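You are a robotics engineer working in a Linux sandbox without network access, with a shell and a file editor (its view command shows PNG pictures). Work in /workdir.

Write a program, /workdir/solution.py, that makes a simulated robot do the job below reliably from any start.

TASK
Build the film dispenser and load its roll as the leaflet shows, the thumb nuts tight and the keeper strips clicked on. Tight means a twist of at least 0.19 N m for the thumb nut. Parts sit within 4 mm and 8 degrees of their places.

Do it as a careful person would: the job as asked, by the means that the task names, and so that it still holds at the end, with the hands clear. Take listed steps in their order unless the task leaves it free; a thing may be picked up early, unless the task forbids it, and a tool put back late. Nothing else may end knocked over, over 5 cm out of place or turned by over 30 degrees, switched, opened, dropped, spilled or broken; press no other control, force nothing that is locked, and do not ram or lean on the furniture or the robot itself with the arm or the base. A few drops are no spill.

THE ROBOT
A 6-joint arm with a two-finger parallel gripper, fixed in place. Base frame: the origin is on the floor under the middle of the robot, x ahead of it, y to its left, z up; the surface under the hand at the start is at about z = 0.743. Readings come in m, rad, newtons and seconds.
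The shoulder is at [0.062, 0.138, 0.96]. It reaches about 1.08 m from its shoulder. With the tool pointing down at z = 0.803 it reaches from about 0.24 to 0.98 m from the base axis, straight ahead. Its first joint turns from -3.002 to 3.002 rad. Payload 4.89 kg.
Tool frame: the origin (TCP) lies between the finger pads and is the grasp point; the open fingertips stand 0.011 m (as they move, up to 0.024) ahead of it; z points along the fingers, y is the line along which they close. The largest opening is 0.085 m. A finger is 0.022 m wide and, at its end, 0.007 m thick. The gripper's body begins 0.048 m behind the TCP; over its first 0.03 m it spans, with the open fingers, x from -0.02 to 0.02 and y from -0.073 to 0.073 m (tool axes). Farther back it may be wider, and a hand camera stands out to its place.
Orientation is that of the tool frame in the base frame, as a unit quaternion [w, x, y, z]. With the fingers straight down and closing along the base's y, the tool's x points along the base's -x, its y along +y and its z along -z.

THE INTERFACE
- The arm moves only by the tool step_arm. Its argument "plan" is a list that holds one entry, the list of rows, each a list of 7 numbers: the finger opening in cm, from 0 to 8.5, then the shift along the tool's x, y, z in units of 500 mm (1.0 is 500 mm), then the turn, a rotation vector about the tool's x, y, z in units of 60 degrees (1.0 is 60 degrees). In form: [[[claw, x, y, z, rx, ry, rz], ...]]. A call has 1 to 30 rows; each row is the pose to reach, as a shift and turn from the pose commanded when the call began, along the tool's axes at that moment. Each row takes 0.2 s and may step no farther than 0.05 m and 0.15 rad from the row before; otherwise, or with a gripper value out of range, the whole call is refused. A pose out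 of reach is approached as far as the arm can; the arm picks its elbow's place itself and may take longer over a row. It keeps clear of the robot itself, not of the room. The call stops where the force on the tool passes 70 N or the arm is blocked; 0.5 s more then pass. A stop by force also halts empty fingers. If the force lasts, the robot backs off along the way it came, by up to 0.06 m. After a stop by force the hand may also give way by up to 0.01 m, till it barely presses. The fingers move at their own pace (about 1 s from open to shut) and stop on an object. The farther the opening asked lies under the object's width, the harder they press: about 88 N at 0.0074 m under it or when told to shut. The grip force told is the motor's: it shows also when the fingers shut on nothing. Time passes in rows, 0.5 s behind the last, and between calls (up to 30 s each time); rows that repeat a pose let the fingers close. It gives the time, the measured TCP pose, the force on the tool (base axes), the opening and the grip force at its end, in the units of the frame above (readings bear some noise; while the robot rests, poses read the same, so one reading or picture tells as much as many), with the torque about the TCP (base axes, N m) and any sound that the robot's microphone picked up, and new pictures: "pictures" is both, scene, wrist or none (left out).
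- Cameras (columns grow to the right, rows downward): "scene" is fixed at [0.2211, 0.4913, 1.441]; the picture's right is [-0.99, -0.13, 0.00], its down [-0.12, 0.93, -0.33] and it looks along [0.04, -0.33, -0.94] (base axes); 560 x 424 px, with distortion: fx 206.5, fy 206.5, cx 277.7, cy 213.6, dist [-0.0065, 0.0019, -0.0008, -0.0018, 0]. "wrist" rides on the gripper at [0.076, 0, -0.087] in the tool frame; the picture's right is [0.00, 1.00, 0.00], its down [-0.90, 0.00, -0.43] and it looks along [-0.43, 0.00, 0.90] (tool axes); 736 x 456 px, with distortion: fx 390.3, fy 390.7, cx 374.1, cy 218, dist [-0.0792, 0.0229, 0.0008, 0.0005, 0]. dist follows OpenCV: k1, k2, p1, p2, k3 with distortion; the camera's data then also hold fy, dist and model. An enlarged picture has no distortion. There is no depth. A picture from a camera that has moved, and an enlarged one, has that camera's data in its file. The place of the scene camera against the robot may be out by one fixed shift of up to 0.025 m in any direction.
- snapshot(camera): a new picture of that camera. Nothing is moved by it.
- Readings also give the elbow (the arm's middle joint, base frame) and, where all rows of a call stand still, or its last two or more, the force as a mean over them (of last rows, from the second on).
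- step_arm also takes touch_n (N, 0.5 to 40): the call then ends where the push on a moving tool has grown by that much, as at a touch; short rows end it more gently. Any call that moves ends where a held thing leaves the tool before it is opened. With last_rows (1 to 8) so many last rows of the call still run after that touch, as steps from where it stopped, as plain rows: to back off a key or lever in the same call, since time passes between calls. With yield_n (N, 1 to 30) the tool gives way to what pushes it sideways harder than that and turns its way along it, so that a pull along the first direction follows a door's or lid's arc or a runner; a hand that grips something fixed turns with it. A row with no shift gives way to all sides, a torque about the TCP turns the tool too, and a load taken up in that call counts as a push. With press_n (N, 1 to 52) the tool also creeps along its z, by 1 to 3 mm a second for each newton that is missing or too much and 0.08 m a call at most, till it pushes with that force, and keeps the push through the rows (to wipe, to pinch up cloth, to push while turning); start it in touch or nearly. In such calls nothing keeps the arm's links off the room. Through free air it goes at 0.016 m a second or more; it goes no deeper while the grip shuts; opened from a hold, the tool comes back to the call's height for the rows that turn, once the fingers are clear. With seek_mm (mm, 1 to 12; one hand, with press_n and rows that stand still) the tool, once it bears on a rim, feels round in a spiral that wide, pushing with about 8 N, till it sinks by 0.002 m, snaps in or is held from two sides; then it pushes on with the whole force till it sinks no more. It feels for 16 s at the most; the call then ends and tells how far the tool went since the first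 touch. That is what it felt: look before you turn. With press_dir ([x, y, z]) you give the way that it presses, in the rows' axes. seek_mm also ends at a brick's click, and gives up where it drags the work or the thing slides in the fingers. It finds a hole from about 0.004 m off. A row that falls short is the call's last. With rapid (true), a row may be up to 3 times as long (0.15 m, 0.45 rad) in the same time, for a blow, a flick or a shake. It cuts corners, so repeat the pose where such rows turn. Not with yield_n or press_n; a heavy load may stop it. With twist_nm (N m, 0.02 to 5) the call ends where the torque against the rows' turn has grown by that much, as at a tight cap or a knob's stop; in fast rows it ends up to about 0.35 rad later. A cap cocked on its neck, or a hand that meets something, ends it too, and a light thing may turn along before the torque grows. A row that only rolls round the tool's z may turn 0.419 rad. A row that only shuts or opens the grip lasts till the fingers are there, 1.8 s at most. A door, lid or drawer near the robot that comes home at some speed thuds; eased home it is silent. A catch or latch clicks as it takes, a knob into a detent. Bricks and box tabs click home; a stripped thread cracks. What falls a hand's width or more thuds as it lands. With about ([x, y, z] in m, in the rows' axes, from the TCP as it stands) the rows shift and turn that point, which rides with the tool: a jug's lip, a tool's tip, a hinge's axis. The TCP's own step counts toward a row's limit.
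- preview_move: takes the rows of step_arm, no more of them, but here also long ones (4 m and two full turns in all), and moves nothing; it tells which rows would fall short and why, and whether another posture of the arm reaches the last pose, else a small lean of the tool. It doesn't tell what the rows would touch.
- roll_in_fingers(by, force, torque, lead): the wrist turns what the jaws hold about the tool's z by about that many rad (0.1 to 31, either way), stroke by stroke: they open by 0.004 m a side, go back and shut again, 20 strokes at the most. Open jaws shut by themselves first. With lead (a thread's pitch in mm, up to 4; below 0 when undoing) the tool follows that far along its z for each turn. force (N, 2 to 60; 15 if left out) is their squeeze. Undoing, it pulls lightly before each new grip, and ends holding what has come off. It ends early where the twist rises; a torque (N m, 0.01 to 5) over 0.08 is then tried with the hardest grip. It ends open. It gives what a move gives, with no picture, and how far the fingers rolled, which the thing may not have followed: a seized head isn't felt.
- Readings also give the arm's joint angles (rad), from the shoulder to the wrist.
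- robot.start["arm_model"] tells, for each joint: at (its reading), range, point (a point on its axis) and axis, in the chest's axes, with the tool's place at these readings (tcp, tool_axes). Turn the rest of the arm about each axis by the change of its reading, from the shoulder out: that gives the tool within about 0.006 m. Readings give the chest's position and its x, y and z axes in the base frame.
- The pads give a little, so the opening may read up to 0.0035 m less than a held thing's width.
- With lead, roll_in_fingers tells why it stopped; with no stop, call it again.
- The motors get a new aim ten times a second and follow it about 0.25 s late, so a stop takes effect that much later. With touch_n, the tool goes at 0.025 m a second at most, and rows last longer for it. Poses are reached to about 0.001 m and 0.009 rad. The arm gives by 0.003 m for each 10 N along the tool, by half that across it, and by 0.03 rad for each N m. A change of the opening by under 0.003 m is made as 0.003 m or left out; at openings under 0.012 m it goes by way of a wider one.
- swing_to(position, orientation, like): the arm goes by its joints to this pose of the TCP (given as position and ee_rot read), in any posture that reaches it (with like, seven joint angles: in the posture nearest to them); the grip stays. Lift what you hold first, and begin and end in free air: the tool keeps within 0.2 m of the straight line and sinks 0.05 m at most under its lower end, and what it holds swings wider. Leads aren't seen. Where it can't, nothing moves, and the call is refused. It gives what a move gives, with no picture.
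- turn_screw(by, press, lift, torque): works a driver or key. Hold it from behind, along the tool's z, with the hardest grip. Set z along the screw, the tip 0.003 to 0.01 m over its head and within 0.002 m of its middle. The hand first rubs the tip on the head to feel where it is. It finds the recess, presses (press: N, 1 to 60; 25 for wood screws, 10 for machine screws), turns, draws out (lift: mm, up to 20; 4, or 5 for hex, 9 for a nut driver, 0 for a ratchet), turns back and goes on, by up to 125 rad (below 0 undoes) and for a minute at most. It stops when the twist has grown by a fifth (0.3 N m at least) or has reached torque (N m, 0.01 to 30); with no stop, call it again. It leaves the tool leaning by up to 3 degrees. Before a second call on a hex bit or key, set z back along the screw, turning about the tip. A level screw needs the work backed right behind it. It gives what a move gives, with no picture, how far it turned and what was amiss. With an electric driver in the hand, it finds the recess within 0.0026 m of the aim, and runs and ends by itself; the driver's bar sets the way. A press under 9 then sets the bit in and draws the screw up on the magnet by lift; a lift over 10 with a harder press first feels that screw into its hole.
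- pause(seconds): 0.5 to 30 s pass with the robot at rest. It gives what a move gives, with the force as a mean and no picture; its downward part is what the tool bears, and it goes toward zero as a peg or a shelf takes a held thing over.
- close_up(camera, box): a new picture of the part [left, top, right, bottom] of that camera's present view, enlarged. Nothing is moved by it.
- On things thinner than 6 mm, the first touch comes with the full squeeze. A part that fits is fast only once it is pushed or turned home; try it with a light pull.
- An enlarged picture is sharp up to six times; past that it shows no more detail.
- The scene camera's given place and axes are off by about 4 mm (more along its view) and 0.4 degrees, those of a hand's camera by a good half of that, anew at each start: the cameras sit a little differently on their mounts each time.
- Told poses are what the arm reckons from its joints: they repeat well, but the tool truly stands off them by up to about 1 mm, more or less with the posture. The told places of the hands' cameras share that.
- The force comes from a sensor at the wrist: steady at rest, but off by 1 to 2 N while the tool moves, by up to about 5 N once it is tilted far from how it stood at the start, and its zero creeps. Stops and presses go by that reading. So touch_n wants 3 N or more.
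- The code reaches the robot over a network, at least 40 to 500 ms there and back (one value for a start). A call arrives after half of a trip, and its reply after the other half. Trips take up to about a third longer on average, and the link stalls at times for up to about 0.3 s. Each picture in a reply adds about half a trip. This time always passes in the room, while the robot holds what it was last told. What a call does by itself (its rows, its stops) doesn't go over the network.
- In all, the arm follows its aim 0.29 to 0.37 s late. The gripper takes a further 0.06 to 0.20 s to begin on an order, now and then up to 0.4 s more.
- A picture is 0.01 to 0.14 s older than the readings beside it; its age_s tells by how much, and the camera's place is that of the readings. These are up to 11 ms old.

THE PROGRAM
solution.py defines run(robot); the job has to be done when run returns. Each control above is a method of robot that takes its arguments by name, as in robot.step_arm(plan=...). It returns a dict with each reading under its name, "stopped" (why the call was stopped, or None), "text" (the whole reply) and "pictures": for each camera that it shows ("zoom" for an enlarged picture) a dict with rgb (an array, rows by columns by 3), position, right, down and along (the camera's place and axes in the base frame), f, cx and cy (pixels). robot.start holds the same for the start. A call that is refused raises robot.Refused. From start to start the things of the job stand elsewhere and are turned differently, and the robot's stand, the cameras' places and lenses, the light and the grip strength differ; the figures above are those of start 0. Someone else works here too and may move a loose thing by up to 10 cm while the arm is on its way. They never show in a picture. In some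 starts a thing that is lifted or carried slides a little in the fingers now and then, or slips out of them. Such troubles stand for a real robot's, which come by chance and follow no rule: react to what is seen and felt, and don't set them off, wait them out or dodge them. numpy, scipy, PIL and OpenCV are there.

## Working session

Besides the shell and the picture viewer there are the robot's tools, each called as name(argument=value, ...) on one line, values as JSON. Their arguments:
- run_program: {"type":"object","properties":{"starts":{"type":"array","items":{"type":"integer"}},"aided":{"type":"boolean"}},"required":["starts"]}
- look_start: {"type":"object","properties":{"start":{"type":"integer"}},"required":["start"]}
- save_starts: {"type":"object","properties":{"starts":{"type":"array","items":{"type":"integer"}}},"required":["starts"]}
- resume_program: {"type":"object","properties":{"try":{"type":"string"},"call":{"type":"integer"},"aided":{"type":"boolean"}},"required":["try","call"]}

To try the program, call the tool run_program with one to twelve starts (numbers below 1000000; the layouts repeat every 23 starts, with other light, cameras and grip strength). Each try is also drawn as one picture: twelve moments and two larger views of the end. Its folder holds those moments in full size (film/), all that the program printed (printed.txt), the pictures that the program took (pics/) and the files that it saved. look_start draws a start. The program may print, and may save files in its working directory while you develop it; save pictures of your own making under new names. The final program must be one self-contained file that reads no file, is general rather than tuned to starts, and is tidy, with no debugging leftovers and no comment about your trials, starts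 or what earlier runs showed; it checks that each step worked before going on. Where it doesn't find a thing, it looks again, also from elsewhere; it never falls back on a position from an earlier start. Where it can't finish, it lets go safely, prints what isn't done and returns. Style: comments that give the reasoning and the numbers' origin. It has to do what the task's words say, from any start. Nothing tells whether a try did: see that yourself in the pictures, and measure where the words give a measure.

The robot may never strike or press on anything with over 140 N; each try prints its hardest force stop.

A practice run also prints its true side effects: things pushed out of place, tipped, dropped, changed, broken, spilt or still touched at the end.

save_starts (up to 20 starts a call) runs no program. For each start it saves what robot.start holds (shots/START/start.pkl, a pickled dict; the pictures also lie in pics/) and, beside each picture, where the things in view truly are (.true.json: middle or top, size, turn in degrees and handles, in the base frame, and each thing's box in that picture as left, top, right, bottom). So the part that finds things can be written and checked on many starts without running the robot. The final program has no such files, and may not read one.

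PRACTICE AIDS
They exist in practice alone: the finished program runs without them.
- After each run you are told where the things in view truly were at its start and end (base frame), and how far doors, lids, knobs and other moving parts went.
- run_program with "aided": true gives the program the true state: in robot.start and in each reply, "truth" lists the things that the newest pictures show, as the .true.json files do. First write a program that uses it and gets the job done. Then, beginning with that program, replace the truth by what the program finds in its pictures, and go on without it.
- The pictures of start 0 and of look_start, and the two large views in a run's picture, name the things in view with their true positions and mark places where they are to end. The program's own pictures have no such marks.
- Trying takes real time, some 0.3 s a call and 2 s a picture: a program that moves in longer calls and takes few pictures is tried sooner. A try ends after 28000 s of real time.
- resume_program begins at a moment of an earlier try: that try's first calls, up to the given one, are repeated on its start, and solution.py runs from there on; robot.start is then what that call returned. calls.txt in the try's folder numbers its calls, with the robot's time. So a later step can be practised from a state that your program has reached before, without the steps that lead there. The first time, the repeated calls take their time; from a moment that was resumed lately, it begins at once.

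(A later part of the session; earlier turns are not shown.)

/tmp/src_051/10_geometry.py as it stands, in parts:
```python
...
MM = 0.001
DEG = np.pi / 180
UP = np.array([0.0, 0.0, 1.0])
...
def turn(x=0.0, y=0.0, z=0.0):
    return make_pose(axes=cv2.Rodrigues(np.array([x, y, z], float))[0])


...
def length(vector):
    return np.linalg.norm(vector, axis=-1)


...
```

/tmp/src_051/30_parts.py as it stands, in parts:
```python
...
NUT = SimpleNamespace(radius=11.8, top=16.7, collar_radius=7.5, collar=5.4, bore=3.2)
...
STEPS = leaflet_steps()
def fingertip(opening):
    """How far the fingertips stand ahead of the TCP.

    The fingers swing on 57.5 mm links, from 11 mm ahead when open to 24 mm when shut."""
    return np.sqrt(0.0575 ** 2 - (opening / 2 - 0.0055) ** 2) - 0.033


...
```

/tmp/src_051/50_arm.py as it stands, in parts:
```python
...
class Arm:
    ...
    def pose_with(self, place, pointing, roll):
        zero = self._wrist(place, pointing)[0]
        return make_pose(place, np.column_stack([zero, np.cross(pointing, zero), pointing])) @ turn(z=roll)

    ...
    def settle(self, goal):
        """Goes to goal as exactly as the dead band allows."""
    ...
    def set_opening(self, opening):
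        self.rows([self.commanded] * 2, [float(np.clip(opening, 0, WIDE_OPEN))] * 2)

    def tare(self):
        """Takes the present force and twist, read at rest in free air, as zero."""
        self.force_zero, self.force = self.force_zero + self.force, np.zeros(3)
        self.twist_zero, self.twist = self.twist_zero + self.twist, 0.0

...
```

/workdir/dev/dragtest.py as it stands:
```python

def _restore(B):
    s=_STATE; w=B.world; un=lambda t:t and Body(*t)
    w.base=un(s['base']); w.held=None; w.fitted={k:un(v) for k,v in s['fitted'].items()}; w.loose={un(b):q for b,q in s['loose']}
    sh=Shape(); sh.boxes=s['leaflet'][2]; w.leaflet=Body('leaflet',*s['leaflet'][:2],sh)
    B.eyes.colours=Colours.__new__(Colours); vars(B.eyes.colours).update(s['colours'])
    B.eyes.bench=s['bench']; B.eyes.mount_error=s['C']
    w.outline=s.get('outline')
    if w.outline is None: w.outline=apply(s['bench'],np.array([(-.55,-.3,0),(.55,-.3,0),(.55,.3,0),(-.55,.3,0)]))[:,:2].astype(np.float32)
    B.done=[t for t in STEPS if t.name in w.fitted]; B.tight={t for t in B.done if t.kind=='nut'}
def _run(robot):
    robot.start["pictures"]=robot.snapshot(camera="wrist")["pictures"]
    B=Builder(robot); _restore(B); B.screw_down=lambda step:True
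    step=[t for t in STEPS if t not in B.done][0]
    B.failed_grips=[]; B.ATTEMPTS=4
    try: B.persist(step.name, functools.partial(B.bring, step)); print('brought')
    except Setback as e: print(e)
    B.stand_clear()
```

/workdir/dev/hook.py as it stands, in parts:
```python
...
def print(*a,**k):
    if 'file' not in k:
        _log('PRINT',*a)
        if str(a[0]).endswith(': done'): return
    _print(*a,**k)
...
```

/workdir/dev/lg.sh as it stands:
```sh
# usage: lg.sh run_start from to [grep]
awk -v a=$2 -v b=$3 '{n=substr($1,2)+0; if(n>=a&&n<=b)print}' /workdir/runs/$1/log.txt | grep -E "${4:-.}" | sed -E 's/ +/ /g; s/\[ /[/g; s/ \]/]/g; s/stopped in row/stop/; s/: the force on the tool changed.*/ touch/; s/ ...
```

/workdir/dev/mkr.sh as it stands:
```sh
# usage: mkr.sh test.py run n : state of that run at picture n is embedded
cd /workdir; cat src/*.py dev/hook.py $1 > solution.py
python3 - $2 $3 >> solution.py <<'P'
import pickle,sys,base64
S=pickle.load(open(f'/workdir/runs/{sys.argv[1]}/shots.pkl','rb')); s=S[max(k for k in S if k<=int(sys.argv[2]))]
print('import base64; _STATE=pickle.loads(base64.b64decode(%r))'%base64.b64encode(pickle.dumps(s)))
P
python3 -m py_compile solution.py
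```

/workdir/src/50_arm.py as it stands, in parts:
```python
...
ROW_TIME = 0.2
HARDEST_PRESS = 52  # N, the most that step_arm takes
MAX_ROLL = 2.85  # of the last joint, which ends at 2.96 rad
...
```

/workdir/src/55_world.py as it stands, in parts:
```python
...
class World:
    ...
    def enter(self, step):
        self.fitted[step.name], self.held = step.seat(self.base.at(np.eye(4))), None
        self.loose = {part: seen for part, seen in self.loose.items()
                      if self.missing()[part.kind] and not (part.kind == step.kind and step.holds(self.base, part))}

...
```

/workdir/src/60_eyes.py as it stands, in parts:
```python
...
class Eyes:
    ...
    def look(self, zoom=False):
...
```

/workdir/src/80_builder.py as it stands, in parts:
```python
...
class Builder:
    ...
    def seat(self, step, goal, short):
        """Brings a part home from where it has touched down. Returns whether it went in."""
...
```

run_program(starts=[368,369,370,371,372,373,374,375], aided=true)

```text
start 368: the program ran to its end; ended at 1600 s after 807 calls; force stops 0; side effects: none; picture: runs/054_start368/film.png
truly, at the start (base frame, m): dispenser base middle [0.573, 0.339, 0.758], turned -47.0 degrees; side cheek middle [0.459, 0.551, 0.764], turned -130.0 degrees; side cheek middle [0.445, 0.708, 0.764], turned -57.0 degrees; cradle roller middle [0.792, 0.083, 0.764], turned -45.0 degrees; guide bar middle [0.717, 0.007, 0.759], turned -45.0 degrees; cradle roller middle [0.835, 0.127, 0.764], turned -45.0 degrees; guide bar middle [0.752, 0.043, 0.759], turned -45.0 degrees; narrow film roll middle [0.793, 0.375, 0.764], turned -48.0 degrees; dish post middle [0.388, 0.749, 0.761], turned 160.0 degrees; cup dish middle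 [0.319, 0.371, 0.754], turned -36.0 degrees; thumb nut middle [0.28, 0.695, 0.751], turned -57.0 degrees; thumb nut middle [0.284, 0.456, 0.751], turned 172.0 degrees; thumb nut middle [0.573, 0.597, 0.751], turned 11.0 degrees; thumb nut middle [0.217, 0.521, 0.751], turned 29.0 degrees; keeper strip middle [0.314, 0.571, 0.749], turned 132.0 degrees; keeper strip middle [0.538, 0.147, 0.749], turned 35.0 degrees
truly, at the end (base frame, m): dispenser base middle [0.58, 0.34, 0.758], turned -49.0 degrees; side cheek middle [0.535, 0.449, 0.775], turned 130.0 degrees; side cheek middle [0.681, 0.278, 0.775], turned -49.0 degrees; cradle roller middle [0.623, 0.376, 0.777], turned -49.0 degrees; guide bar middle [0.571, 0.331, 0.783], turned -49.0 degrees; cradle roller middle [0.593, 0.351, 0.777], turned -49.0 degrees; guide bar middle [0.645, 0.395, 0.783], turned -49.0 degrees; narrow film roll middle [0.793, 0.375, 0.764], turned -48.0 degrees; cup dish middle [0.319, 0.371, 0.754], turned -36.0 degrees; thumb nut middle [0.666, 0.247, 0.766], turned -31.0 degrees; thumb nut middle [0.714, 0.289, 0.766], turned -158.0 degrees; thumb nut middle [0.549, 0.48, 0.766], turned -152.0 degrees; keeper strip middle [0.552, 0.429, 0.798], turned 131.0 degrees; keeper strip middle [0.674, 0.287, 0.764], turned -45.0 degrees; leaflet middle [0.758, 0.626, 0.872], turned -49.0 degrees; roller rest middle [0.807, 0.099, 0.75], turned -45.0 degrees
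rear right nut: the nut slipped out of the fingers
front right nut: the nut slipped out of the fingers
*DROP roller at [228. -72.  46.]
front roller: the roller slipped out of the fingers
*DROP keeper at [87. 36. 63.]
right keeper: the keeper slipped out of the fingers
right keeper: the keeper is not where it seemed to be
right keeper: the keeper is not where it seemed to be
right keeper: the keeper is not where it seemed to be
right keeper: the keeper is not where it seemed to be
right keeper: the keeper is not where it seemed to be
right keeper: the keeper is not where it seemed to be
right keeper: the keeper is not where it seemed to be
right keeper: giving up
Not done: right keeper, film roll, post, dish
calls 807 clock 1600.1 wall 1518 cpu 218

start 369: the program ran to its end; ended at 2019 s after 958 calls; force stops 0; side effects: none; picture: runs/054_start369/film.png
truly, at the start (base frame, m): dispenser base middle [0.599, 0.331, 0.748], turned -48.0 degrees; side cheek middle [0.472, 0.55, 0.755], turned 124.0 degrees; side cheek middle [0.429, 0.728, 0.755], turned -137.0 degrees; cradle roller middle [0.795, 0.115, 0.754], turned -45.0 degrees; guide bar middle [0.646, 0.031, 0.739], turned 126.0 degrees; cradle roller middle [0.884, 0.105, 0.753], turned -43.0 degrees; guide bar middle [0.776, 0.043, 0.749], turned -63.0 degrees; narrow film roll middle [0.935, 0.27, 0.758], turned 27.0 degrees; dish post middle [0.169, 0.606, 0.751], turned 145.0 degrees; cup dish middle [0.294, 0.535, 0.744], turned 40.0 degrees; thumb nut middle [0.303, 0.423, 0.741], turned 65.0 degrees; thumb nut middle [0.385, 0.595, 0.741], turned 141.0 degrees; thumb nut middle [0.36, 0.65, 0.741], turned -81.0 degrees; thumb nut middle [0.424, 0.438, 0.741],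 turned 121.0 degrees; keeper strip middle [0.367, 0.292, 0.739], turned 43.0 degrees; keeper strip middle [0.511, 0.169, 0.739], turned -130.0 degrees
truly, at the end (base frame, m): dispenser base middle [0.599, 0.33, 0.748], turned -48.0 degrees; side cheek middle [0.708, 0.267, 0.766], turned -48.0 degrees; side cheek middle [0.547, 0.447, 0.766], turned 132.0 degrees; guide bar middle [0.589, 0.321, 0.775], turned -48.0 degrees; cradle roller middle [0.612, 0.343, 0.769], turned -48.0 degrees; guide bar middle [0.668, 0.392, 0.775], turned -48.0 degrees; narrow film roll middle [0.628, 0.357, 0.796], turned -48.0 degrees; dish post middle [0.544, 0.281, 0.762], turned 93.0 degrees; cup dish middle [0.544, 0.281, 0.787], turned -8.0 degrees; thumb nut middle [0.562, 0.48, 0.757], turned -37.0 degrees; thumb nut middle [0.511, 0.434, 0.757], turned 38.0 degrees; thumb nut middle [0.745, 0.279, 0.757], turned 138.0 degrees; thumb nut middle [0.694, 0.233, 0.757], turned 24.0 degrees; keeper strip middle [0.566, 0.426, 0.791], turned 132.0 degrees; keeper strip middle [0.69, 0.288, 0.791], turned -48.0 degrees; leaflet middle [0.75, 0.552, 0.867], turned -43.0 degrees
*DROP cheek at [-132.   39.   64.]
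left cheek: the cheek slipped out of the fingers
*DROP roller at [271.  49.  50.]
front roller: the roller slipped out of the fingers
rear bar: the bar has been moved
*DROP keeper at [-15. -62.  73.]
left keeper: the keeper slipped out of the fingers
right keeper: the fingers didn't get the keeper
right keeper: the fingers didn't get the keeper
The dispenser is built and loaded.
calls 958 clock 2019.1 wall 1758 cpu 172

start 370: the program ran to its end; ended at 1845 s after 811 calls; force stops 0; side effects: none; picture: runs/054_start370/film.png
truly, at the start (base frame, m): dispenser base middle [0.635, 0.282, 0.758], turned -51.0 degrees; side cheek middle [0.446, 0.495, 0.765], turned -167.0 degrees; side cheek middle [0.498, 0.63, 0.765], turned 48.0 degrees; cradle roller middle [0.854, 0.076, 0.764], turned -36.0 degrees; guide bar middle [0.668, 0.005, 0.749], turned -34.0 degrees; cradle roller middle [0.888, 0.124, 0.764], turned -36.0 degrees; guide bar middle [0.823, 0.032, 0.759], turned -36.0 degrees; narrow film roll middle [0.987, 0.241, 0.767], turned 22.0 degrees; dish post middle [0.29, 0.587, 0.761], turned -89.0 degrees; cup dish middle [0.341, 0.434, 0.754], turned -117.0 degrees; thumb nut middle [0.255, 0.512, 0.752], turned -155.0 degrees; thumb nut middle [0.357, 0.57, 0.752], turned 123.0 degrees; thumb nut middle [0.336, 0.612, 0.752], turned 145.0 degrees; thumb nut middle [0.41, 0.604, 0.752], turned 75.0 degrees; keeper strip middle [0.439, 0.242, 0.749], turned 15.0 degrees; keeper strip middle [0.572, 0.109, 0.749], turned 46.0 degrees
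truly, at the end (base frame, m): dispenser base middle [0.634, 0.282, 0.758], turned -51.0 degrees; side cheek middle [0.592, 0.393, 0.775], turned 129.0 degrees; side cheek middle [0.735, 0.218, 0.775], turned -51.0 degrees; cradle roller middle [0.68, 0.318, 0.778], turned -51.0 degrees; guide bar middle [0.703, 0.337, 0.784], turned -51.0 degrees; cradle roller middle [0.648, 0.292, 0.778], turned -51.0 degrees; guide bar middle [0.625, 0.274, 0.784], turned -51.0 degrees; narrow film roll middle [0.664, 0.305, 0.803], turned -51.0 degrees; dish post middle [0.581, 0.238, 0.771], turned -140.0 degrees; cup dish middle [0.582, 0.238, 0.795], turned -176.0 degrees; thumb nut middle [0.558, 0.384, 0.767], turned 34.0 degrees; thumb nut middle [0.718, 0.186, 0.767], turned -63.0 degrees; thumb nut middle [0.768, 0.227, 0.767], turned -56.0 degrees; thumb nut middle [0.608, 0.424, 0.767], turned -66.0 degrees; keeper strip middle [0.718, 0.239, 0.798], turned 129.0 degrees; keeper strip middle [0.609, 0.373, 0.798], turned 129.0 degrees
*DROP roller at [-0. 17. 68.]
front roller: the roller slipped out of the fingers
*DROP keeper at [-86.  37.  73.]
left keeper: the keeper slipped out of the fingers
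right keeper: the fingers didn't get the keeper
*DROP dish at [-129.  -96.   35.]
dish: the dish slipped out of the fingers
The dispenser is built and loaded.
calls 811 clock 1845.1 wall 1649 cpu 173

start 371: the program ran to its end; ended at 1524 s after 800 calls; force stops 0; side effects: none; picture: runs/054_start371/film.png
truly, at the start (base frame, m): dispenser base middle [0.606, 0.461, 0.759], turned -36.0 degrees; side cheek middle [0.419, 0.787, 0.766], turned 20.0 degrees; side cheek middle [0.203, 0.797, 0.766], turned 75.0 degrees; cradle roller middle [0.734, 0.15, 0.754], turned -43.0 degrees; guide bar middle [0.801, 0.188, 0.758], turned -36.0 degrees; cradle roller middle [0.91, 0.251, 0.764], turned -36.0 degrees; guide bar middle [0.827, 0.223, 0.758], turned -36.0 degrees; narrow film roll middle [0.925, 0.359, 0.774], turned -36.0 degrees; dish post middle [0.342, 0.583, 0.762], turned 131.0 degrees; cup dish middle [0.276, 0.502, 0.755], turned 92.0 degrees; thumb nut middle [0.354, 0.413, 0.752], turned -34.0 degrees; thumb nut middle [0.514, 0.72, 0.752], turned -31.0 degrees; thumb nut middle [0.399, 0.602, 0.752], turned -138.0 degrees; thumb nut middle [0.297, 0.697, 0.752], turned 88.0 degrees; keeper strip middle [0.421, 0.408, 0.749], turned 50.0 degrees; keeper strip middle [0.529, 0.296, 0.749], turned 51.0 degrees
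truly, at the end (base frame, m): dispenser base middle [0.605, 0.461, 0.759], turned -36.0 degrees; side cheek middle [0.726, 0.422, 0.777], turned -36.0 degrees; side cheek middle [0.531, 0.564, 0.777], turned 144.0 degrees; cradle roller middle [0.616, 0.475, 0.78], turned 144.0 degrees; guide bar middle [0.597, 0.45, 0.786], turned -36.0 degrees; cradle roller middle [0.641, 0.51, 0.78], turned 144.0 degrees; guide bar middle [0.66, 0.535, 0.786], turned -36.0 degrees; narrow film roll middle [0.629, 0.492, 0.806], turned -36.0 degrees; dish post middle [0.562, 0.401, 0.773], turned 110.0 degrees; cup dish middle [0.561, 0.401, 0.798], turned 59.0 degrees; thumb nut middle [0.717, 0.385, 0.768], turned 139.0 degrees; thumb nut middle [0.499, 0.545, 0.768], turned -171.0 degrees; thumb nut middle [0.758, 0.44, 0.768], turned 38.0 degrees; thumb nut middle [0.539, 0.6, 0.768], turned -64.0 degrees; keeper strip middle [0.703, 0.438, 0.801], turned 144.0 degrees; keeper strip middle [0.554, 0.547, 0.801], turned 144.0 degrees
*DROP roller at [65. 47. 78.]
rear roller: the roller slipped out of the fingers
*DROP roller at [100. -51.  78.]
front roller: the roller slipped out of the fingers
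*DROP bar at [ 50. -55.  60.]
front bar: the bar slipped out of the fingers
*DROP keeper at [-86.  37.  68.]
*DROP dish at [-58. -86.  68.]
dish: the dish slipped out of the fingers
The dispenser is built and loaded.
calls 800 clock 1524.1 wall 1422 cpu 151

start 372: the program ran to its end; ended at 747 s after 473 calls; force stops 0; side effects: none; picture: runs/054_start372/film.png
truly, at the start (base frame, m): dispenser base middle [0.633, 0.393, 0.759], turned -49.0 degrees; side cheek middle [0.57, 0.633, 0.766], turned -73.0 degrees; side cheek middle [0.536, 0.813, 0.766], turned 116.0 degrees; cradle roller middle [0.846, 0.149, 0.766], turned -38.0 degrees; guide bar middle [0.783, 0.068, 0.76], turned -38.0 degrees; cradle roller middle [0.882, 0.195, 0.766], turned -38.0 degrees; guide bar middle [0.812, 0.106, 0.76], turned -38.0 degrees; narrow film roll middle [0.99, 0.284, 0.769], turned 24.0 degrees; dish post middle [0.358, 0.587, 0.762], turned 147.0 degrees; cup dish middle [0.411, 0.67, 0.755], turned -70.0 degrees; thumb nut middle [0.279, 0.73, 0.752], turned -103.0 degrees; thumb nut middle [0.779, 0.484, 0.752], turned -16.0 degrees; thumb nut middle [0.283, 0.614, 0.752], turned 122.0 degrees; thumb nut middle [0.455, 0.862, 0.752], turned 144.0 degrees; keeper strip middle [0.367, 0.462, 0.749], turned -136.0 degrees; keeper strip middle [0.602, 0.169, 0.749], turned -143.0 degrees
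truly, at the end (base frame, m): dispenser base middle [0.633, 0.392, 0.759], turned -49.0 degrees; side cheek middle [0.583, 0.51, 0.777], turned 131.0 degrees; side cheek middle [0.744, 0.328, 0.777], turned -49.0 degrees; cradle roller middle [0.846, 0.149, 0.766], turned -38.0 degrees; guide bar middle [0.783, 0.068, 0.76], turned -38.0 degrees; cradle roller middle [0.882, 0.195, 0.766], turned -38.0 degrees; guide bar middle [0.812, 0.106, 0.76], turned -38.0 degrees; dish post middle [0.358, 0.587, 0.762], turned 147.0 degrees; cup dish middle [0.411, 0.67, 0.755], turned -70.0 degrees; thumb nut middle [0.279, 0.73, 0.752], turned -103.0 degrees; thumb nut middle [0.779, 0.484, 0.752], turned -16.0 degrees; thumb nut middle [0.599, 0.544, 0.768], turned 55.0 degrees; thumb nut middle [0.455, 0.862, 0.752], turned 144.0 degrees; keeper strip middle [0.367, 0.462, 0.749], turned -136.0 degrees; keeper strip middle [0.602, 0.169, 0.749], turned -143.0 degrees; leaflet middle [0.885, 0.59, 0.87], turned -53.0 degrees
*DROP cheek at [73. 57. 68.]
right cheek: the cheek slipped out of the fingers
rear left nut: it didn't get tight
rear left nut: it didn't get tight
rear left nut: it didn't get tight
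rear left nut: it didn't get tight
rear left nut: it didn't get tight
rear left nut: it didn't get tight
rear left nut: it didn't get tight
rear left nut: it didn't get tight
rear left nut: giving up
Not done: rear left nut, front left nut, rear right nut, front right nut, rear roller, front roller, rear bar, front bar, left keeper, right keeper, film roll, post, dish
calls 473 clock 747.3 wall 803 cpu 62

start 373: the program ran to its end; ended at 1634 s after 781 calls; force stops 0; side effects: none; picture: runs/054_start373/film.png
truly, at the start (base frame, m): dispenser base middle [0.704, 0.384, 0.748], turned -35.0 degrees; side cheek middle [0.519, 0.621, 0.755], turned 133.0 degrees; side cheek middle [0.655, 0.78, 0.755], turned 104.0 degrees; cradle roller middle [0.964, 0.192, 0.753], turned -37.0 degrees; guide bar middle [0.891, 0.024, 0.738], turned 124.0 degrees; cradle roller middle [0.996, 0.235, 0.753], turned -37.0 degrees; guide bar middle [0.935, 0.153, 0.747], turned -37.0 degrees; narrow film roll middle [1.054, 0.357, 0.758], turned -119.0 degrees; dish post middle [0.345, 0.533, 0.751], turned -139.0 degrees; cup dish middle [0.391, 0.467, 0.743], turned 46.0 degrees; thumb nut middle [0.309, 0.707, 0.74], turned -73.0 degrees; thumb nut middle [0.313, 0.613, 0.74], turned -116.0 degrees; thumb nut middle [0.43, 0.386, 0.74], turned 175.0 degrees; thumb nut middle [0.39, 0.568, 0.74], turned 45.0 degrees; keeper strip middle [0.575, 0.561, 0.738], turned 147.0 degrees; keeper strip middle [0.622, 0.249, 0.738], turned 53.0 degrees
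truly, at the end (base frame, m): dispenser base middle [0.703, 0.384, 0.748], turned -35.0 degrees; side cheek middle [0.625, 0.489, 0.766], turned 145.0 degrees; side cheek middle [0.83, 0.346, 0.766], turned -35.0 degrees; cradle roller middle [0.741, 0.436, 0.769], turned -35.0 degrees; guide bar middle [0.696, 0.372, 0.776], turned 145.0 degrees; cradle roller middle [0.715, 0.399, 0.769], turned -35.0 degrees; guide bar middle [0.76, 0.462, 0.776], turned 145.0 degrees; narrow film roll middle [0.729, 0.417, 0.797], turned 145.0 degrees; dish post middle [0.66, 0.321, 0.762], turned -174.0 degrees; cup dish middle [0.661, 0.321, 0.788], turned -78.0 degrees; thumb nut middle [0.631, 0.527, 0.757], turned -163.0 degrees; thumb nut middle [0.822, 0.307, 0.757], turned 123.0 degrees; thumb nut middle [0.591, 0.469, 0.757], turned 98.0 degrees; thumb nut middle [0.863, 0.366, 0.757], turned -59.0 degrees; keeper strip middle [0.649, 0.472, 0.792], turned 145.0 degrees; keeper strip middle [0.806, 0.363, 0.792], turned 145.0 degrees
*DROP roller at [264.   5.  42.]
front roller: the roller slipped out of the fingers
*DROP bar at [ 98. -39.  71.]
rear bar: the bar slipped out of the fingers
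*DROP dish at [-39. -73.  67.]
dish: the dish slipped out of the fingers
The dispenser is built and loaded.
calls 781 clock 1634.2 wall 1508 cpu 155

start 374: the program ran to its end; ended at 2496 s after 1093 calls; force stops 0; side effects: none; picture: runs/054_start374/film.png
truly, at the start (base frame, m): dispenser base middle [0.585, 0.418, 0.75], turned -45.0 degrees; side cheek middle [0.285, 0.558, 0.757], turned 127.0 degrees; side cheek middle [0.514, 0.757, 0.757], turned -65.0 degrees; cradle roller middle [0.817, 0.17, 0.755], turned -27.0 degrees; guide bar middle [0.764, 0.048, 0.74], turned 158.0 degrees; cradle roller middle [0.843, 0.22, 0.755], turned -27.0 degrees; guide bar middle [0.793, 0.123, 0.749], turned -27.0 degrees; narrow film roll middle [1.009, 0.361, 0.757], turned -8.0 degrees; dish post middle [0.447, 0.581, 0.753], turned -170.0 degrees; cup dish middle [0.292, 0.75, 0.746], turned 74.0 degrees; thumb nut middle [0.574, 0.657, 0.742], turned -105.0 degrees; thumb nut middle [0.236, 0.633, 0.742], turned 176.0 degrees; thumb nut middle [0.621, 0.608, 0.742], turned -171.0 degrees; thumb nut middle [0.136, 0.672, 0.742], turned -152.0 degrees; keeper strip middle [0.358, 0.39, 0.74], turned 53.0 degrees; keeper strip middle [0.486, 0.276, 0.74], turned -117.0 degrees
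truly, at the end (base frame, m): dispenser base middle [0.584, 0.417, 0.75], turned -45.0 degrees; side cheek middle [0.523, 0.537, 0.769], turned 135.0 degrees; side cheek middle [0.704, 0.357, 0.769], turned -45.0 degrees; cradle roller middle [0.629, 0.464, 0.772], turned -45.0 degrees; guide bar middle [0.574, 0.406, 0.778], turned 135.0 degrees; cradle roller middle [0.599, 0.431, 0.772], turned -45.0 degrees; guide bar middle [0.654, 0.486, 0.778], turned 135.0 degrees; narrow film roll middle [1.009, 0.361, 0.757], turned -8.0 degrees; dish post middle [0.447, 0.581, 0.753], turned -170.0 degrees; cup dish middle [0.292, 0.75, 0.746], turned 74.0 degrees; thumb nut middle [0.486, 0.522, 0.759], turned -41.0 degrees; thumb nut middle [0.69, 0.32, 0.759], turned -46.0 degrees; thumb nut middle [0.741, 0.372, 0.759], turned 172.0 degrees; keeper strip middle [0.482, 0.399, 0.752], turned -93.0 degrees; keeper strip middle [0.544, 0.516, 0.795], turned -44.0 degrees; leaflet middle [0.829, 0.656, 0.872], turned -43.0 degrees
*DROP cheek at [58. 57. 51.]
right cheek: the cheek slipped out of the fingers
*DROP nut at [24. 84. 49.]
rear right nut: the nut slipped out of the fingers
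*DROP bar at [36. 42. 82.]
rear bar: the bar slipped out of the fingers
front bar: the bar has shifted in the fingers
*DROP keeper at [-35. -74.  69.]
right keeper: the keeper slipped out of the fingers
right keeper: the keeper is not where it seemed to be
right keeper: the keeper is not where it seemed to be
right keeper: the keeper is not where it seemed to be
right keeper: no keeper was found
right keeper: the keeper is not where it seemed to be
right keeper: the keeper is not where it seemed to be
right keeper: the keeper is not where it seemed to be
right keeper: giving up
Not done: right keeper, film roll, post, dish
calls 1093 clock 2495.8 wall 1989 cpu 277

start 375: the program ran to its end; ended at 1512 s after 794 calls; force stops 0; side effects: none; picture: runs/054_start375/film.png
truly, at the start (base frame, m): dispenser base middle [0.72, 0.344, 0.758], turned -51.0 degrees; side cheek middle [0.563, 0.563, 0.765], turned -171.0 degrees; side cheek middle [0.461, 0.658, 0.765], turned -63.0 degrees; cradle roller middle [0.938, 0.067, 0.764], turned -34.0 degrees; guide bar middle [0.796, -0.037, 0.749], turned 120.0 degrees; cradle roller middle [0.968, 0.113, 0.764], turned -34.0 degrees; guide bar middle [0.909, 0.024, 0.759], turned -34.0 degrees; narrow film roll middle [1.062, 0.234, 0.767], turned 41.0 degrees; dish post middle [0.631, 0.678, 0.761], turned 146.0 degrees; cup dish middle [0.443, 0.41, 0.755], turned -103.0 degrees; thumb nut middle [0.516, 0.364, 0.752], turned 99.0 degrees; thumb nut middle [0.331, 0.514, 0.752], turned 172.0 degrees; thumb nut middle [0.542, 0.443, 0.752], turned -163.0 degrees; thumb nut middle [0.393, 0.569, 0.752], turned 129.0 degrees; keeper strip middle [0.566, 0.26, 0.749], turned 13.0 degrees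; keeper strip middle [0.685, 0.118, 0.749], turned 19.0 degrees
truly, at the end (base frame, m): dispenser base middle [0.729, 0.347, 0.758], turned -53.0 degrees; side cheek middle [0.691, 0.459, 0.775], turned 127.0 degrees; side cheek middle [0.826, 0.279, 0.775], turned -53.0 degrees; guide bar middle [0.72, 0.338, 0.784], turned -53.0 degrees; cradle roller middle [0.743, 0.356, 0.778], turned -53.0 degrees; guide bar middle [0.799, 0.398, 0.784], turned -53.0 degrees; narrow film roll middle [0.758, 0.37, 0.803], turned -53.0 degrees; dish post middle [0.675, 0.305, 0.772], turned 124.0 degrees; cup dish middle [0.675, 0.305, 0.795], turned -110.0 degrees; thumb nut middle [0.81, 0.248, 0.767], turned -111.0 degrees; thumb nut middle [0.861, 0.287, 0.767], turned -116.0 degrees; thumb nut middle [0.707, 0.489, 0.767], turned -54.0 degrees; thumb nut middle [0.656, 0.451, 0.767], turned -137.0 degrees; keeper strip middle [0.81, 0.3, 0.798], turned -53.0 degrees; keeper strip middle [0.707, 0.438, 0.798], turned 127.0 degrees; leaflet middle [0.942, 0.54, 0.879], turned -54.0 degrees
*DROP nut at [115. -13.  80.]
front right nut: the nut slipped out of the fingers
*DROP roller at [ 0. 56. 79.]
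rear roller: the roller slipped out of the fingers
*DROP bar at [ 86. -54.  53.]
front bar: the bar slipped out of the fingers
*DROP keeper at [-86.  37.  74.]
left keeper: the keeper slipped out of the fingers
*DROP roll at [-0. 37. 90.]
film roll: the roll slipped out of the fingers
The dispenser is built and loaded.
calls 794 clock 1511.6 wall 1451 cpu 203
```

```bash
cd /workdir; awk '/right cheek: done/{f=1} f' runs/054_start372/log.txt | grep -v "fit locate_base\|sees\|grip nut" | sed 's/step_arm//; s/stopped in row/row/' | cut -c1-175 | head -64
```

```text
[127 215s] PRINT right cheek: done
[132 226s]   fit fit_closely nut 0.93/0.97 n 127 err [-0.8 -0.3 -0. ] tilt 0 pic [130, 132]
[135 230s]   fit last_look nut 0.92/0.98 n 84 [ 0.1 -0.2  0.   0.   0.   0. ] err [-0.7 -0.5 -0. ] tilt 0 pic [135]
[137 234s]     {'touch_n': 6} [282.1 613.6 771.6] F [ 0.  -0.1 -0.3] Mz 0.0 w 0.0437 0.0 []
[143 244s]   fit locate_held nut 0.92/0.95 n 78 [-0.7  0.2  1.2  0.2  2.5 -0. ] err [-1.   1.3 -1.5] tilt 0 pic [143]
[143 244s]   fit locate_held nut 0.85/0.90 n 78 [-1.1  0.2  1.8  0.1  2.7 -0.1] err [-0.7  1.5 -2.1] tilt 0 pic [143]
[143 244s]   fit locate_seat base 0.99/1.00 n 165 [-0.2  0.   0.   0.   0.   0.9] err [0.5 0.4 1.4] tilt 0 pic [143]
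[145 248s]     {'touch_n': 4.5} [597.5 544.2 795.1] F [-0.8  0.3  0.4] Mz 0.0 w 0.0264 22.4 ['row 7: the force on the tool changed by as much as was asked; the commanded pose 
[145 248s]  lower short 7.5
[151 259s]     {'touch_n': 6} [598.5 544.9 790.9] F [-0.8  0.2  0. ] Mz 0.0 w 0.0343 0.1 []
[153 262s]     {'twist_nm': 0.2} [598.4 544.5 790. ] F [-0.6  0.1 -0.4] Mz -0.02 w 0.0256 18.2 []
[154 268s]     {'twist_nm': 0.12, 'press_n': 6} [598.  544.7 789.2] F [-1.  -1.3  5.7] Mz 0.01 w 0.0256 18.3 []
[155 274s]     {'twist_nm': 0.2} [598.4 544.6 789.8] F [-0.7  0.1 -0.1] Mz 0.02 w 0.0252 16.7 []
[156 279s]     {'twist_nm': 0.12, 'press_n': 6} [598.1 544.7 789. ] F [-0.5 -0.6  4. ] Mz 0.0 w 0.0252 17.3 []
[157 284s]     {'twist_nm': 0.2} [598.3 544.4 789.2] F [-1.1  0.8 -0.3] Mz 0.01 w 0.0256 17.0 []
[158 290s]     {'twist_nm': 0.12, 'press_n': 6} [598.1 544.6 788.2] F [-1.1 -0.8  5.8] Mz 0.01 w 0.0256 16.4 []
[159 295s]     {'twist_nm': 0.2} [598.4 544.5 789.8] F [-0.9  0.   0.4] Mz 0.0 w 0.0256 16.6 []
[160 300s]     {'twist_nm': 0.12, 'press_n': 6} [598.1 544.6 789.1] F [-1.6 -0.4  5.8] Mz 0.01 w 0.0256 16.5 []
[161 306s]     {'twist_nm': 0.2} [598.4 544.3 789.2] F [-1.  -0.5  0.5] Mz -0.02 w 0.026 18.8 []
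[162 311s]     {'twist_nm': 0.12, 'press_n': 6} [598.  544.7 788.2] F [-1.7 -0.5  6. ] Mz 0.02 w 0.026 18.0 []
[163 317s]     {'twist_nm': 0.2} [598.4 544.4 788.6] F [-0.5 -0.4  0.3] Mz -0.01 w 0.026 18.3 []
[164 322s]     {'twist_nm': 0.12, 'press_n': 6} [598.1 544.8 787.4] F [-2.  -0.6  5.5] Mz 0.01 w 0.026 18.3 []
[165 328s]     {'twist_nm': 0.2} [598.3 544.5 789.5] F [-0.3  0.7 -0.6] Mz -0.01 w 0.026 17.0 []
[166 334s]     {'twist_nm': 0.12, 'press_n': 6} [597.9 544.5 788.5] F [-1.6 -0.6  6.1] Mz 0.01 w 0.026 17.5 []
[167 339s]     {'twist_nm': 0.2} [598.5 544.7 789.3] F [-0.6 -0.1 -0.4] Mz -0.02 w 0.0264 17.4 []
[168 345s]     {'twist_nm': 0.12, 'press_n': 6} [598.1 544.9 788.4] F [-1.1 -1.2  6.3] Mz 0.01 w 0.0264 17.6 []
[169 350s]     {'twist_nm': 0.2} [598.4 544.4 789.4] F [-0.7 -0.6 -0.2] Mz -0.02 w 0.0264 17.9 []
[170 354s]     {'twist_nm': 0.12, 'press_n': 6} [598.4 544.6 788.2] F [ 1.6  0.5 -0.3] Mz -0.07 w 0.026 17.2 ['row 15: the torque grew by the amount asked; the commanded pose 
[171 357s]     {'twist_nm': 0.2} [598.1 544.6 790.8] F [-2.6 -1.2  0.7] Mz 0.0 w 0.026 29.2 []
[172 358s]     {'press_n': 10.219999999999999} [598.1 544.6 790.8] F [-4.  -2.  11.8] Mz 0.09 w 0.026 29.6 []
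[173 358s]   fit base_turn base 0.68/0.94 n 800 [ 0.2 -0.2  0.   0.   0.  -1.2] err [0.3 0.9 1.4] tilt 0 pic [173]
[174 360s]     {'press_n': 10.219999999999999} [598.1 544.6 790.8] F [-2.5 -1.4  9.4] Mz 0.12 w 0.026 29.4 []
[175 360s]   fit base_turn base 0.74/0.96 n 810 [-0.  -0.   0.   0.   0.   1.2] err [0.5 0.9 1.4] tilt 0 pic [175]
[176 362s]     {'press_n': 10.219999999999999} [598.1 544.6 790.7] F [-2.  -1.3 11.8] Mz 0.15 w 0.026 29.7 []
[177 362s]   fit base_turn base 0.72/0.94 n 782 [-0.2  0.1  0.   0.   0.   0.9] err [0.6 1.2 1.4] tilt 0 pic [177]
[178 364s]     {'press_n': 10.219999999999999} [598.1 544.6 790.7] F [-1.7 -1.1 10.2] Mz 0.17 w 0.026 29.2 []
[179 364s]   fit base_turn base 0.74/0.92 n 690 [ 0.4  0.5  0.   0.   0.  -3.7] err [0.7 1.1 1.4] tilt 0 pic [179]
[180 366s]     {'press_n': 10.219999999999999} [598.1 544.7 790.6] F [-3.  -1.7  9. ] Mz 0.22 w 0.026 29.4 []
[181 366s]   fit base_turn base 0.81/0.92 n 651 [-0.  -0.1  0.   0.   0.  -0.6] err [0.5 1.  1.4] tilt 0 pic [181]
[182 368s]     {'press_n': 10.219999999999999} [598.2 545.  790.3] F [-0.7 -0.6  9.1] Mz 0.2 w 0.026 29.9 []
[183 368s]   fit base_turn base 0.80/0.95 n 784 [-0.1  0.1  0.   0.   0.   0.8] err [0.6 1.2 1.4] tilt 0 pic [183]
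[184 369s]     {'press_n': 10.219999999999999} [598.2 545.  789.9] F [ 0.2 -0.3  9.6] Mz 0.17 w 0.0264 30.1 []
[185 369s]   fit base_turn base 0.72/0.95 n 757 [ 0.3 -0.3  0.   0.   0.  -0.1] err [0.6 0.8 1.4] tilt 0 pic [185]
[186 371s]     {'press_n': 10.219999999999999} [598.2 545.1 789.4] F [-0.4 -0.5 10.1] Mz 0.15 w 0.0264 30.6 []
[187 371s]   fit base_turn base 0.78/0.95 n 731 [-0.2  0.1  0.   0.   0.   0.6] err [0.6 1.  1.4] tilt 0 pic [187]
[188 373s]     {'press_n': 10.219999999999999} [598.2 544.7 789. ] F [-1.8  0.7 10.1] Mz 0.09 w 0.026 29.2 []
[189 373s]   fit base_turn base 0.76/0.95 n 717 [ 0.1 -0.2  0.   0.   0.   0.7] err [0.6 0.8 1.4] tilt 0 pic [189]
[190 376s]     {'press_n': 10.219999999999999} [598.2 544.7 788.5] F [-0.6 -0.6 11.2] Mz -0.06 w 0.0256 22.4 []
[191 376s]   fit base_turn base 0.79/0.95 n 708 [-0.1  0.1  0.   0.   0.   0.3] err [0.7 1.  1.4] tilt 0 pic [191]
[192 377s]     {'press_n': 10.219999999999999} [598.3 544.7 788.1] F [-1.1 -0.6 11.4] Mz 0.18 w 0.0256 22.3 []
[193 377s]   fit base_turn base 0.83/0.96 n 705 [ 0.1 -0.1  0.   0.   0.   0.9] err [0.8 0.8 1.4] tilt 0 pic [193]
[194 379s]     {'press_n': 10.219999999999999} [598.2 544.6 787.9] F [ 0.  -0.8  9.9] Mz 0.16 w 0.0256 22.8 []
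[195 379s]   fit base_turn base 0.78/0.97 n 691 [ 0.  -0.2  0.   0.   0.  -0. ] err [0.7 0.7 1.4] tilt 0 pic [195]
[196 381s]     {'press_n': 10.219999999999999} [598.3 544.5 787.6] F [-0.2 -0.8 10.1] Mz 0.22 w 0.026 23.0 []
[197 381s]   fit base_turn base 0.78/0.96 n 660 [-0.1  0.3  0.   0.   0.  -1.1] err [0.7 0.8 1.4] tilt 0 pic [197]
[198 383s]     {'press_n': 10.219999999999999} [598.5 544.9 786.6] F [-0.5 -0.6  9.9] Mz 0.16 w 0.026 24.1 []
[199 383s]   fit base_turn base 0.70/0.96 n 651 [-0.1 -0.   0.   0.   0.   0.5] err [0.7 0.9 1.4] tilt 0 pic [199]
[200 385s]     {'press_n': 10.219999999999999} [598.3 544.6 786.2] F [ 0.7 -0.4  8.7] Mz 0.16 w 0.0264 25.2 []
[201 385s]   fit base_turn base 0.67/0.97 n 643 [-0.2 -0.4  0.   0.   0.   2.3] err [0.6 0.9 1.4] tilt 0 pic [201]
[202 387s]     {'press_n': 10.219999999999999} [598.2 544.6 785.3] F [-0.1 -0.4  9.9] Mz 0.01 w 0.0264 23.2 []
[203 387s]   fit base_turn base 0.67/0.96 n 637 [ 0.1  0.2  0.   0.   0.  -0.3] err [0.8 1.  1.4] tilt 0 pic [203]
[204 388s]     {'press_n': 10.219999999999999} [598.4 544.5 784.6] F [-0.2 -0.1 10.6] Mz 0.07 w 0.026 23.1 []
[205 388s]   fit base_turn base 0.67/0.95 n 631 [-0.2 -0.4  0.   0.   0.   0.9] err [0.5 0.9 1.4] tilt 0 pic [205]
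[210 396s] PRINT rear left nut: it didn't get tight
```

```bash
cd /workdir; cat > dev/m7.py <<'E'
import re,glob,sys,numpy as np
rows=[]
for f in sorted(sum([glob.glob(g+'/log.txt') for g in sys.argv[1:]],[])):
    t=open(f).read()
    g=lambda pat:[float(x) for x in re.findall(pat,t)]
    shut=g(r"\{'press_n': 4\}.* w 0.0 ([\d.]+)"); spin=g(r"'press_n': 6\}.* w [\d.]+ ([\d.]+)"); 
    firm=g(r"\{'twist_nm': 0.2\}.* w [\d.]+ ([\d.]+) .*\n.*step_arm \{'press_n'")
    if shut and firm: rows.append((np.median(firm),f.split('/')[1],np.median(shut),np.median(spin)))
for r in sorted(rows): print('%s:%.0f/%.0f/%.0f'%(r[1].replace('start',''),r[2],r[3],r[0]),end='  ')
E
python3 dev/m7.py 'runs/04[2-8]*' 'runs/05*'; echo; awk '/didn.t get tight/{f++} f==1' runs/054_start372/log.txt | grep "step_arm" | sed 's/step_arm//; s/stopped in row/row/' | cut -c1-125 | head -30; grep -n "def send" -B12 -A25 src/50_arm.py; grep -n "def set_opening" -A14 src/50_arm.py
```

```text
054_372:25/18/29  043_311:31/18/31  042_244:35/17/34  051_365:27/17/36  054_369:35/17/37  054_374:52/18/37  051_366:29/18/38  043_321:33/19/40  051_367:44/16/42  051_364:40/19/43  051_363:36/17/44  054_373:51/18/47  042_239:55/18/48  047_312:55/19/49  043_312:55/19/50  043_315:42/19/51  043_314:70/22/51  043_317:43/16/52  047_314:66/22/55  051_361:48/25/56  042_241:48/17/59  047_335:49/23/62  042_231:55/18/62  042_247:73/25/66  042_235:55/29/67  043_320:64/22/69  054_371:62/20/70  043_319:56/30/70  042_240:86/26/72  054_368:78/25/72  047_358:62/28/73  054_370:63/28/75  051_362:69/28/76  047_324:79/24/76  048_324:72/24/76  047_322:67/29/80  047_329:67/30/81  047_328:70/25/84  042_238:78/35/85  051_360:72/34/85  043_318:74/24/86  047_325:71/31/86  047_326:85/40/91  054_375:76/34/91  
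[214 407s]     {'touch_n': 6} [597.6 543.9 790.7] F [-0.2 -0.4 -0.7] Mz -0.01 w 0.0352 0.0 []
[219 414s]     {'twist_nm': 0.2} [597.7 544.5 790.8] F [-1.1  3.5 -1. ] Mz -0.01 w 0.0264 18.0 []
[220 415s]     {'twist_nm': 0.12, 'press_n': 6} [597.9 544.2 789.4] F [-0.4  0.7  0. ] Mz -0.18 w 0.0264 19.5 ['row 3: the to
[221 418s]     {'twist_nm': 0.2} [597.8 544.4 791.6] F [-0.1  0.7 -0.5] Mz 0.01 w 0.0264 29.3 []
[222 420s]     {'press_n': 10.254999999999999} [597.8 544.6 791.3] F [-3.5 -2.3 10.4] Mz 0.16 w 0.0264 29.6 []
[224 422s]     {'press_n': 10.254999999999999} [597.8 544.6 790.8] F [-3.1 -1.9 11.7] Mz 0.11 w 0.026 29.2 []
[226 424s]     {'press_n': 10.254999999999999} [597.9 544.8 790.3] F [-3.2 -1.8 10.3] Mz 0.0 w 0.026 28.4 []
[228 426s]     {'press_n': 10.254999999999999} [598.1 545.3 790. ] F [1.  0.3 8.2] Mz 0.08 w 0.0256 22.8 []
[230 428s]     {'press_n': 10.254999999999999} [598.1 545.3 789.5] F [-0.6 -0.6 10.7] Mz 0.17 w 0.0256 22.7 []
[232 430s]     {'press_n': 10.254999999999999} [598.3 545.1 788.9] F [-0.5 -0.9 10.7] Mz 0.19 w 0.026 23.8 []
[234 432s]     {'press_n': 10.254999999999999} [598.5 545.1 788.4] F [-0.7 -1.8 10. ] Mz 0.15 w 0.026 24.3 []
[236 433s]     {'press_n': 10.254999999999999} [598.5 545.3 787.8] F [ 0.1 -0.2  9.7] Mz 0.11 w 0.0264 24.5 []
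[238 435s]     {'press_n': 10.254999999999999} [598.6 545.2 787.4] F [-0.3 -0.7 10.9] Mz 0.11 w 0.0264 24.8 []
[240 437s]     {'press_n': 10.254999999999999} [598.5 545.3 786.6] F [-0.4 -0.7 10.8] Mz 0.05 w 0.026 24.0 []
[242 439s]     {'press_n': 10.254999999999999} [598.5 545.1 786. ] F [ 0.2 -1.1  7.8] Mz 0.04 w 0.0256 22.6 []
[244 441s]     {'press_n': 10.254999999999999} [598.8 545.2 785.4] F [-0.4 -0.8 11.5] Mz 0.15 w 0.0252 22.1 []
93-                for s in shares]
94-
95-    def way(self, start, goal, speed):
96-        """Rows from start to goal, each within the limits of 0.05 m and 0.15 rad."""
97-        count = int(np.ceil(length(goal[:3, 3] - start[:3, 3]) / min(speed * ROW_TIME, 0.049))) or 1
98-        while True:
99-            poses = self.between(start, goal, np.arange(count + 1) / count)
100-            worst = max(length(rotation_vector(inverse(a) @ b)) for a, b in zip(poses, poses[1:]))
101-            if worst < 0.14:
102-                return poses[1:]
103-            count = int(count * worst / 0.14) + 1
104-
105:    def send(self, steps, openings=None, **options):
106-        """One step_arm call; each step is a shift and a rotation vector from the commanded pose.
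107-
108-        Returns why the arm stopped early, if it did."""
109-        openings = openings or [self.opening] * len(steps)
110-        # Rows are carried out to 0.1 mm; rounding them here keeps the bookkeeping exact.
111-        steps = np.round(steps, 4)
112-        plan = np.column_stack([100 * np.array(openings), steps[:, :3] / 0.5, steps[:, 3:] / (60 * DEG)])
113-        reply = self.note(self.robot.step_arm(plan=[plan.tolist()], **options))
114-        self.opening, self.commanded = openings[-1], self.commanded @ nudge(steps[-1])
115-        self.reconcile()
116-        return reply["stopped"] or ("a row fell short" if "out of reach" in reply["text"] else None)
117-
118-    def rows(self, poses, openings=None, **options):
119-        steps = [inverse(self.commanded) @ pose for pose in poses]
120-        return self.send([[*step[:3, 3], *rotation_vector(step)] for step in steps], openings, **options)
121-
122-    def rolling(self, roll, pace, place):
123-        """Steps that take the TCP to a place close by and then turn the last joint to roll, by pace (rad) a row."""
124-        angle, aside = roll - self.roll_of(self.commanded), apply(inverse(self.commanded), place)
125-        return [[*aside, 0, 0, part] for part in np.linspace(0, angle, int(np.ceil(abs(angle) / pace)) + 1)]
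126-
127-    def reconcile(self):
128-        """Takes the commanded pose from the readings where a stop or a press has changed it.
129-
130-        The arm gives by 0.3 mm per newton along the tool and half that across it. Differences
163:    def set_opening(self, opening):
164-        self.rows([self.commanded] * 2, [float(np.clip(opening, 0, WIDE_OPEN))] * 2)
165-
166-    def tare(self):
167-        """Takes the present force and twist, read at rest in free air, as zero."""
168-        self.force_zero, self.force = self.force_zero + self.force, np.zeros(3)
169-        self.twist_zero, self.twist = self.twist_zero + self.twist, 0.0
170-
171-    def hand(self, pose, opening=None):
172-        opening = self.width if opening is None else opening
173-        return Body("hand", pose, MM, hand_shape(int(round(opening / MM))))
174-
175-    def wrist(self, pose):
176-        """The wrist's joints, which don't roll with the tool."""
177-        knuckle = pose @ turn(z=-self.roll_of(pose)) @ shift(z=-self.hand_link)
```

```bash
cd /workdir; python3 - <<'E'
s=open('dev/dragtest.py').read().split('def _run')[0]
open('dev/restore.py','w').write(s)
open('dev/nuttest.py','w').write(s+'''def _run(robot):
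    robot.start["pictures"]=robot.snapshot(camera="wrist")["pictures"]
    B=Builder(robot); _restore(B); arm=B.arm; w=B.world
    step=min((s for s in STEPS if s.kind=='nut'),key=lambda s:length(s.seat(w.base).place-arm.place)); w.enter(step); seat=step.seat(w.base)
    def tell():
        B.eyes.look(); T=_S.truth; n=min((t for t in T if t['name']=='thumb nut'),key=lambda t:length(seat.place-t['centre']),default=None)
        return '%.2f@%s(%.0f,%.0f,%.0f g%.0f w%.1f)'%(arm.twist,n and int(n['yaw']),*arm.force,arm.grip_force,arm.width*1000)
    width=2*NUT.radius*seat.scale
    for squeeze,press in ((width,0),(width,4)):
        pose=arm.pose_with(seat.place+(8*seat.scale+fingertip(width))*UP,-UP,-1.0)
        arm.set_opening(width+7*MM); arm.settle(pose); arm.tare(); arm.set_opening(width-squeeze)
        out=[tell()]
        for k in range(18):
            arm.rows([arm.commanded @ turn(z=4*DEG)] * 4, **({'press_n':press} if press else {})); out.append(tell())
        print(squeeze,press,' '.join(out))
    arm.set_opening(width+7*MM); print(tell())
''')
E
sh dev/mkr.sh dev/nuttest.py 054_start372 173
```

```text
(no output)
```

resume_program(try="054_start372", call=170, aided=true)

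```text
start 372: the program ran to its end; ended at 429 s after 83 calls; force stops 0; side effects: none; picture: runs/055_start372/film.png
truly, at the start (base frame, m): dispenser base middle [0.633, 0.393, 0.759], turned -49.0 degrees; side cheek middle [0.57, 0.633, 0.766], turned -73.0 degrees; side cheek middle [0.536, 0.813, 0.766], turned 116.0 degrees; cradle roller middle [0.846, 0.149, 0.766], turned -38.0 degrees; guide bar middle [0.783, 0.068, 0.76], turned -38.0 degrees; cradle roller middle [0.882, 0.195, 0.766], turned -38.0 degrees; guide bar middle [0.812, 0.106, 0.76], turned -38.0 degrees; narrow film roll middle [0.99, 0.284, 0.769], turned 24.0 degrees; dish post middle [0.358, 0.587, 0.762], turned 147.0 degrees; cup dish middle [0.411, 0.67, 0.755], turned -70.0 degrees; thumb nut middle [0.279, 0.73, 0.752], turned -103.0 degrees; thumb nut middle [0.779, 0.484, 0.752], turned -16.0 degrees; thumb nut middle [0.283, 0.614, 0.752], turned 122.0 degrees; thumb nut middle [0.455, 0.862, 0.752], turned 144.0 degrees; keeper strip middle [0.367, 0.462, 0.749], turned -136.0 degrees; keeper strip middle [0.602, 0.169, 0.749], turned -143.0 degrees
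truly, at the end (base frame, m): dispenser base middle [0.633, 0.392, 0.759], turned -49.0 degrees; side cheek middle [0.583, 0.51, 0.777], turned 131.0 degrees; narrow film roll middle [0.99, 0.284, 0.769], turned 24.0 degrees; dish post middle [0.358, 0.587, 0.762], turned 147.0 degrees; cup dish middle [0.411, 0.67, 0.755], turned -70.0 degrees; thumb nut middle [0.279, 0.73, 0.752], turned -103.0 degrees; thumb nut middle [0.599, 0.544, 0.768], turned 45.0 degrees; thumb nut middle [0.455, 0.862, 0.752], turned 144.0 degrees; keeper strip middle [0.367, 0.462, 0.749], turned -136.0 degrees; keeper strip middle [0.602, 0.169, 0.749], turned -143.0 degrees; leaflet middle [0.885, 0.59, 0.87], turned -53.0 degrees
0.025515130223542078 0 0.03@84(-0,-0,0 g38 w26.0) 0.07@80(0,-0,1 g38 w26.0) 0.08@76(-0,-0,0 g38 w26.0) 0.14@72(-0,-0,1 g38 w26.0) 0.15@69(0,-0,1 g38 w26.0) 0.24@65(0,0,-0 g38 w26.0) 0.34@61(0,-0,0 g38 w26.0) 0.20@57(0,-0,-0 g38 w26.0) 0.42@55(-0,0,0 g38 w26.0) 0.17@55(1,-0,-0 g38 w26.4) 0.14@54(0,-0,-0 g38 w26.4) 0.08@54(0,-0,0 g38 w26.0) 0.08@54(-0,-1,-0 g38 w26.0) 0.12@54(1,0,-1 g38 w25.6) 0.30@54(1,-0,-0 g38 w25.6) 0.45@52(0,-0,0 g38 w25.6) 0.28@49(0,-0,-0 g38 w26.0) 0.22@49(0,0,0 g38 w26.0) 0.26@49(0,-0,0 g38 w26.4)
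0.025515130223542078 4 0.01@49(1,0,1 g38 w25.6) 0.42@48(-1,-0,4 g38 w25.6) 0.38@48(-0,0,4 g38 w26.0) 0.29@48(0,0,4 g38 w26.4) 0.22@47(-0,0,4 g38 w26.4) 0.22@47(-0,-0,3 g38 w26.0) 0.04@47(-0,-1,4 g38 w26.0) 0.10@47(-1,-1,3 g37 w25.6) 0.31@47(-1,-0,4 g37 w25.6) 0.33@47(2,0,4 g38 w25.6) 0.35@46(1,0,4 g38 w26.0) 0.26@46(1,1,4 g38 w26.4) 0.20@46(0,-0,4 g38 w26.4) 0.18@46(1,1,4 g38 w26.0) 0.05@46(-1,-1,5 g38 w26.0) 0.12@46(1,0,4 g38 w25.6) 0.26@45(1,-0,4 g38 w25.6) 0.38@45(-0,-0,4 g38 w26.0) 0.32@45(0,-0,4 g37 w26.0)
0.00@45(-0,-0,1 g0 w32.9)
calls 83 clock 428.6 wall 293 cpu 1
```

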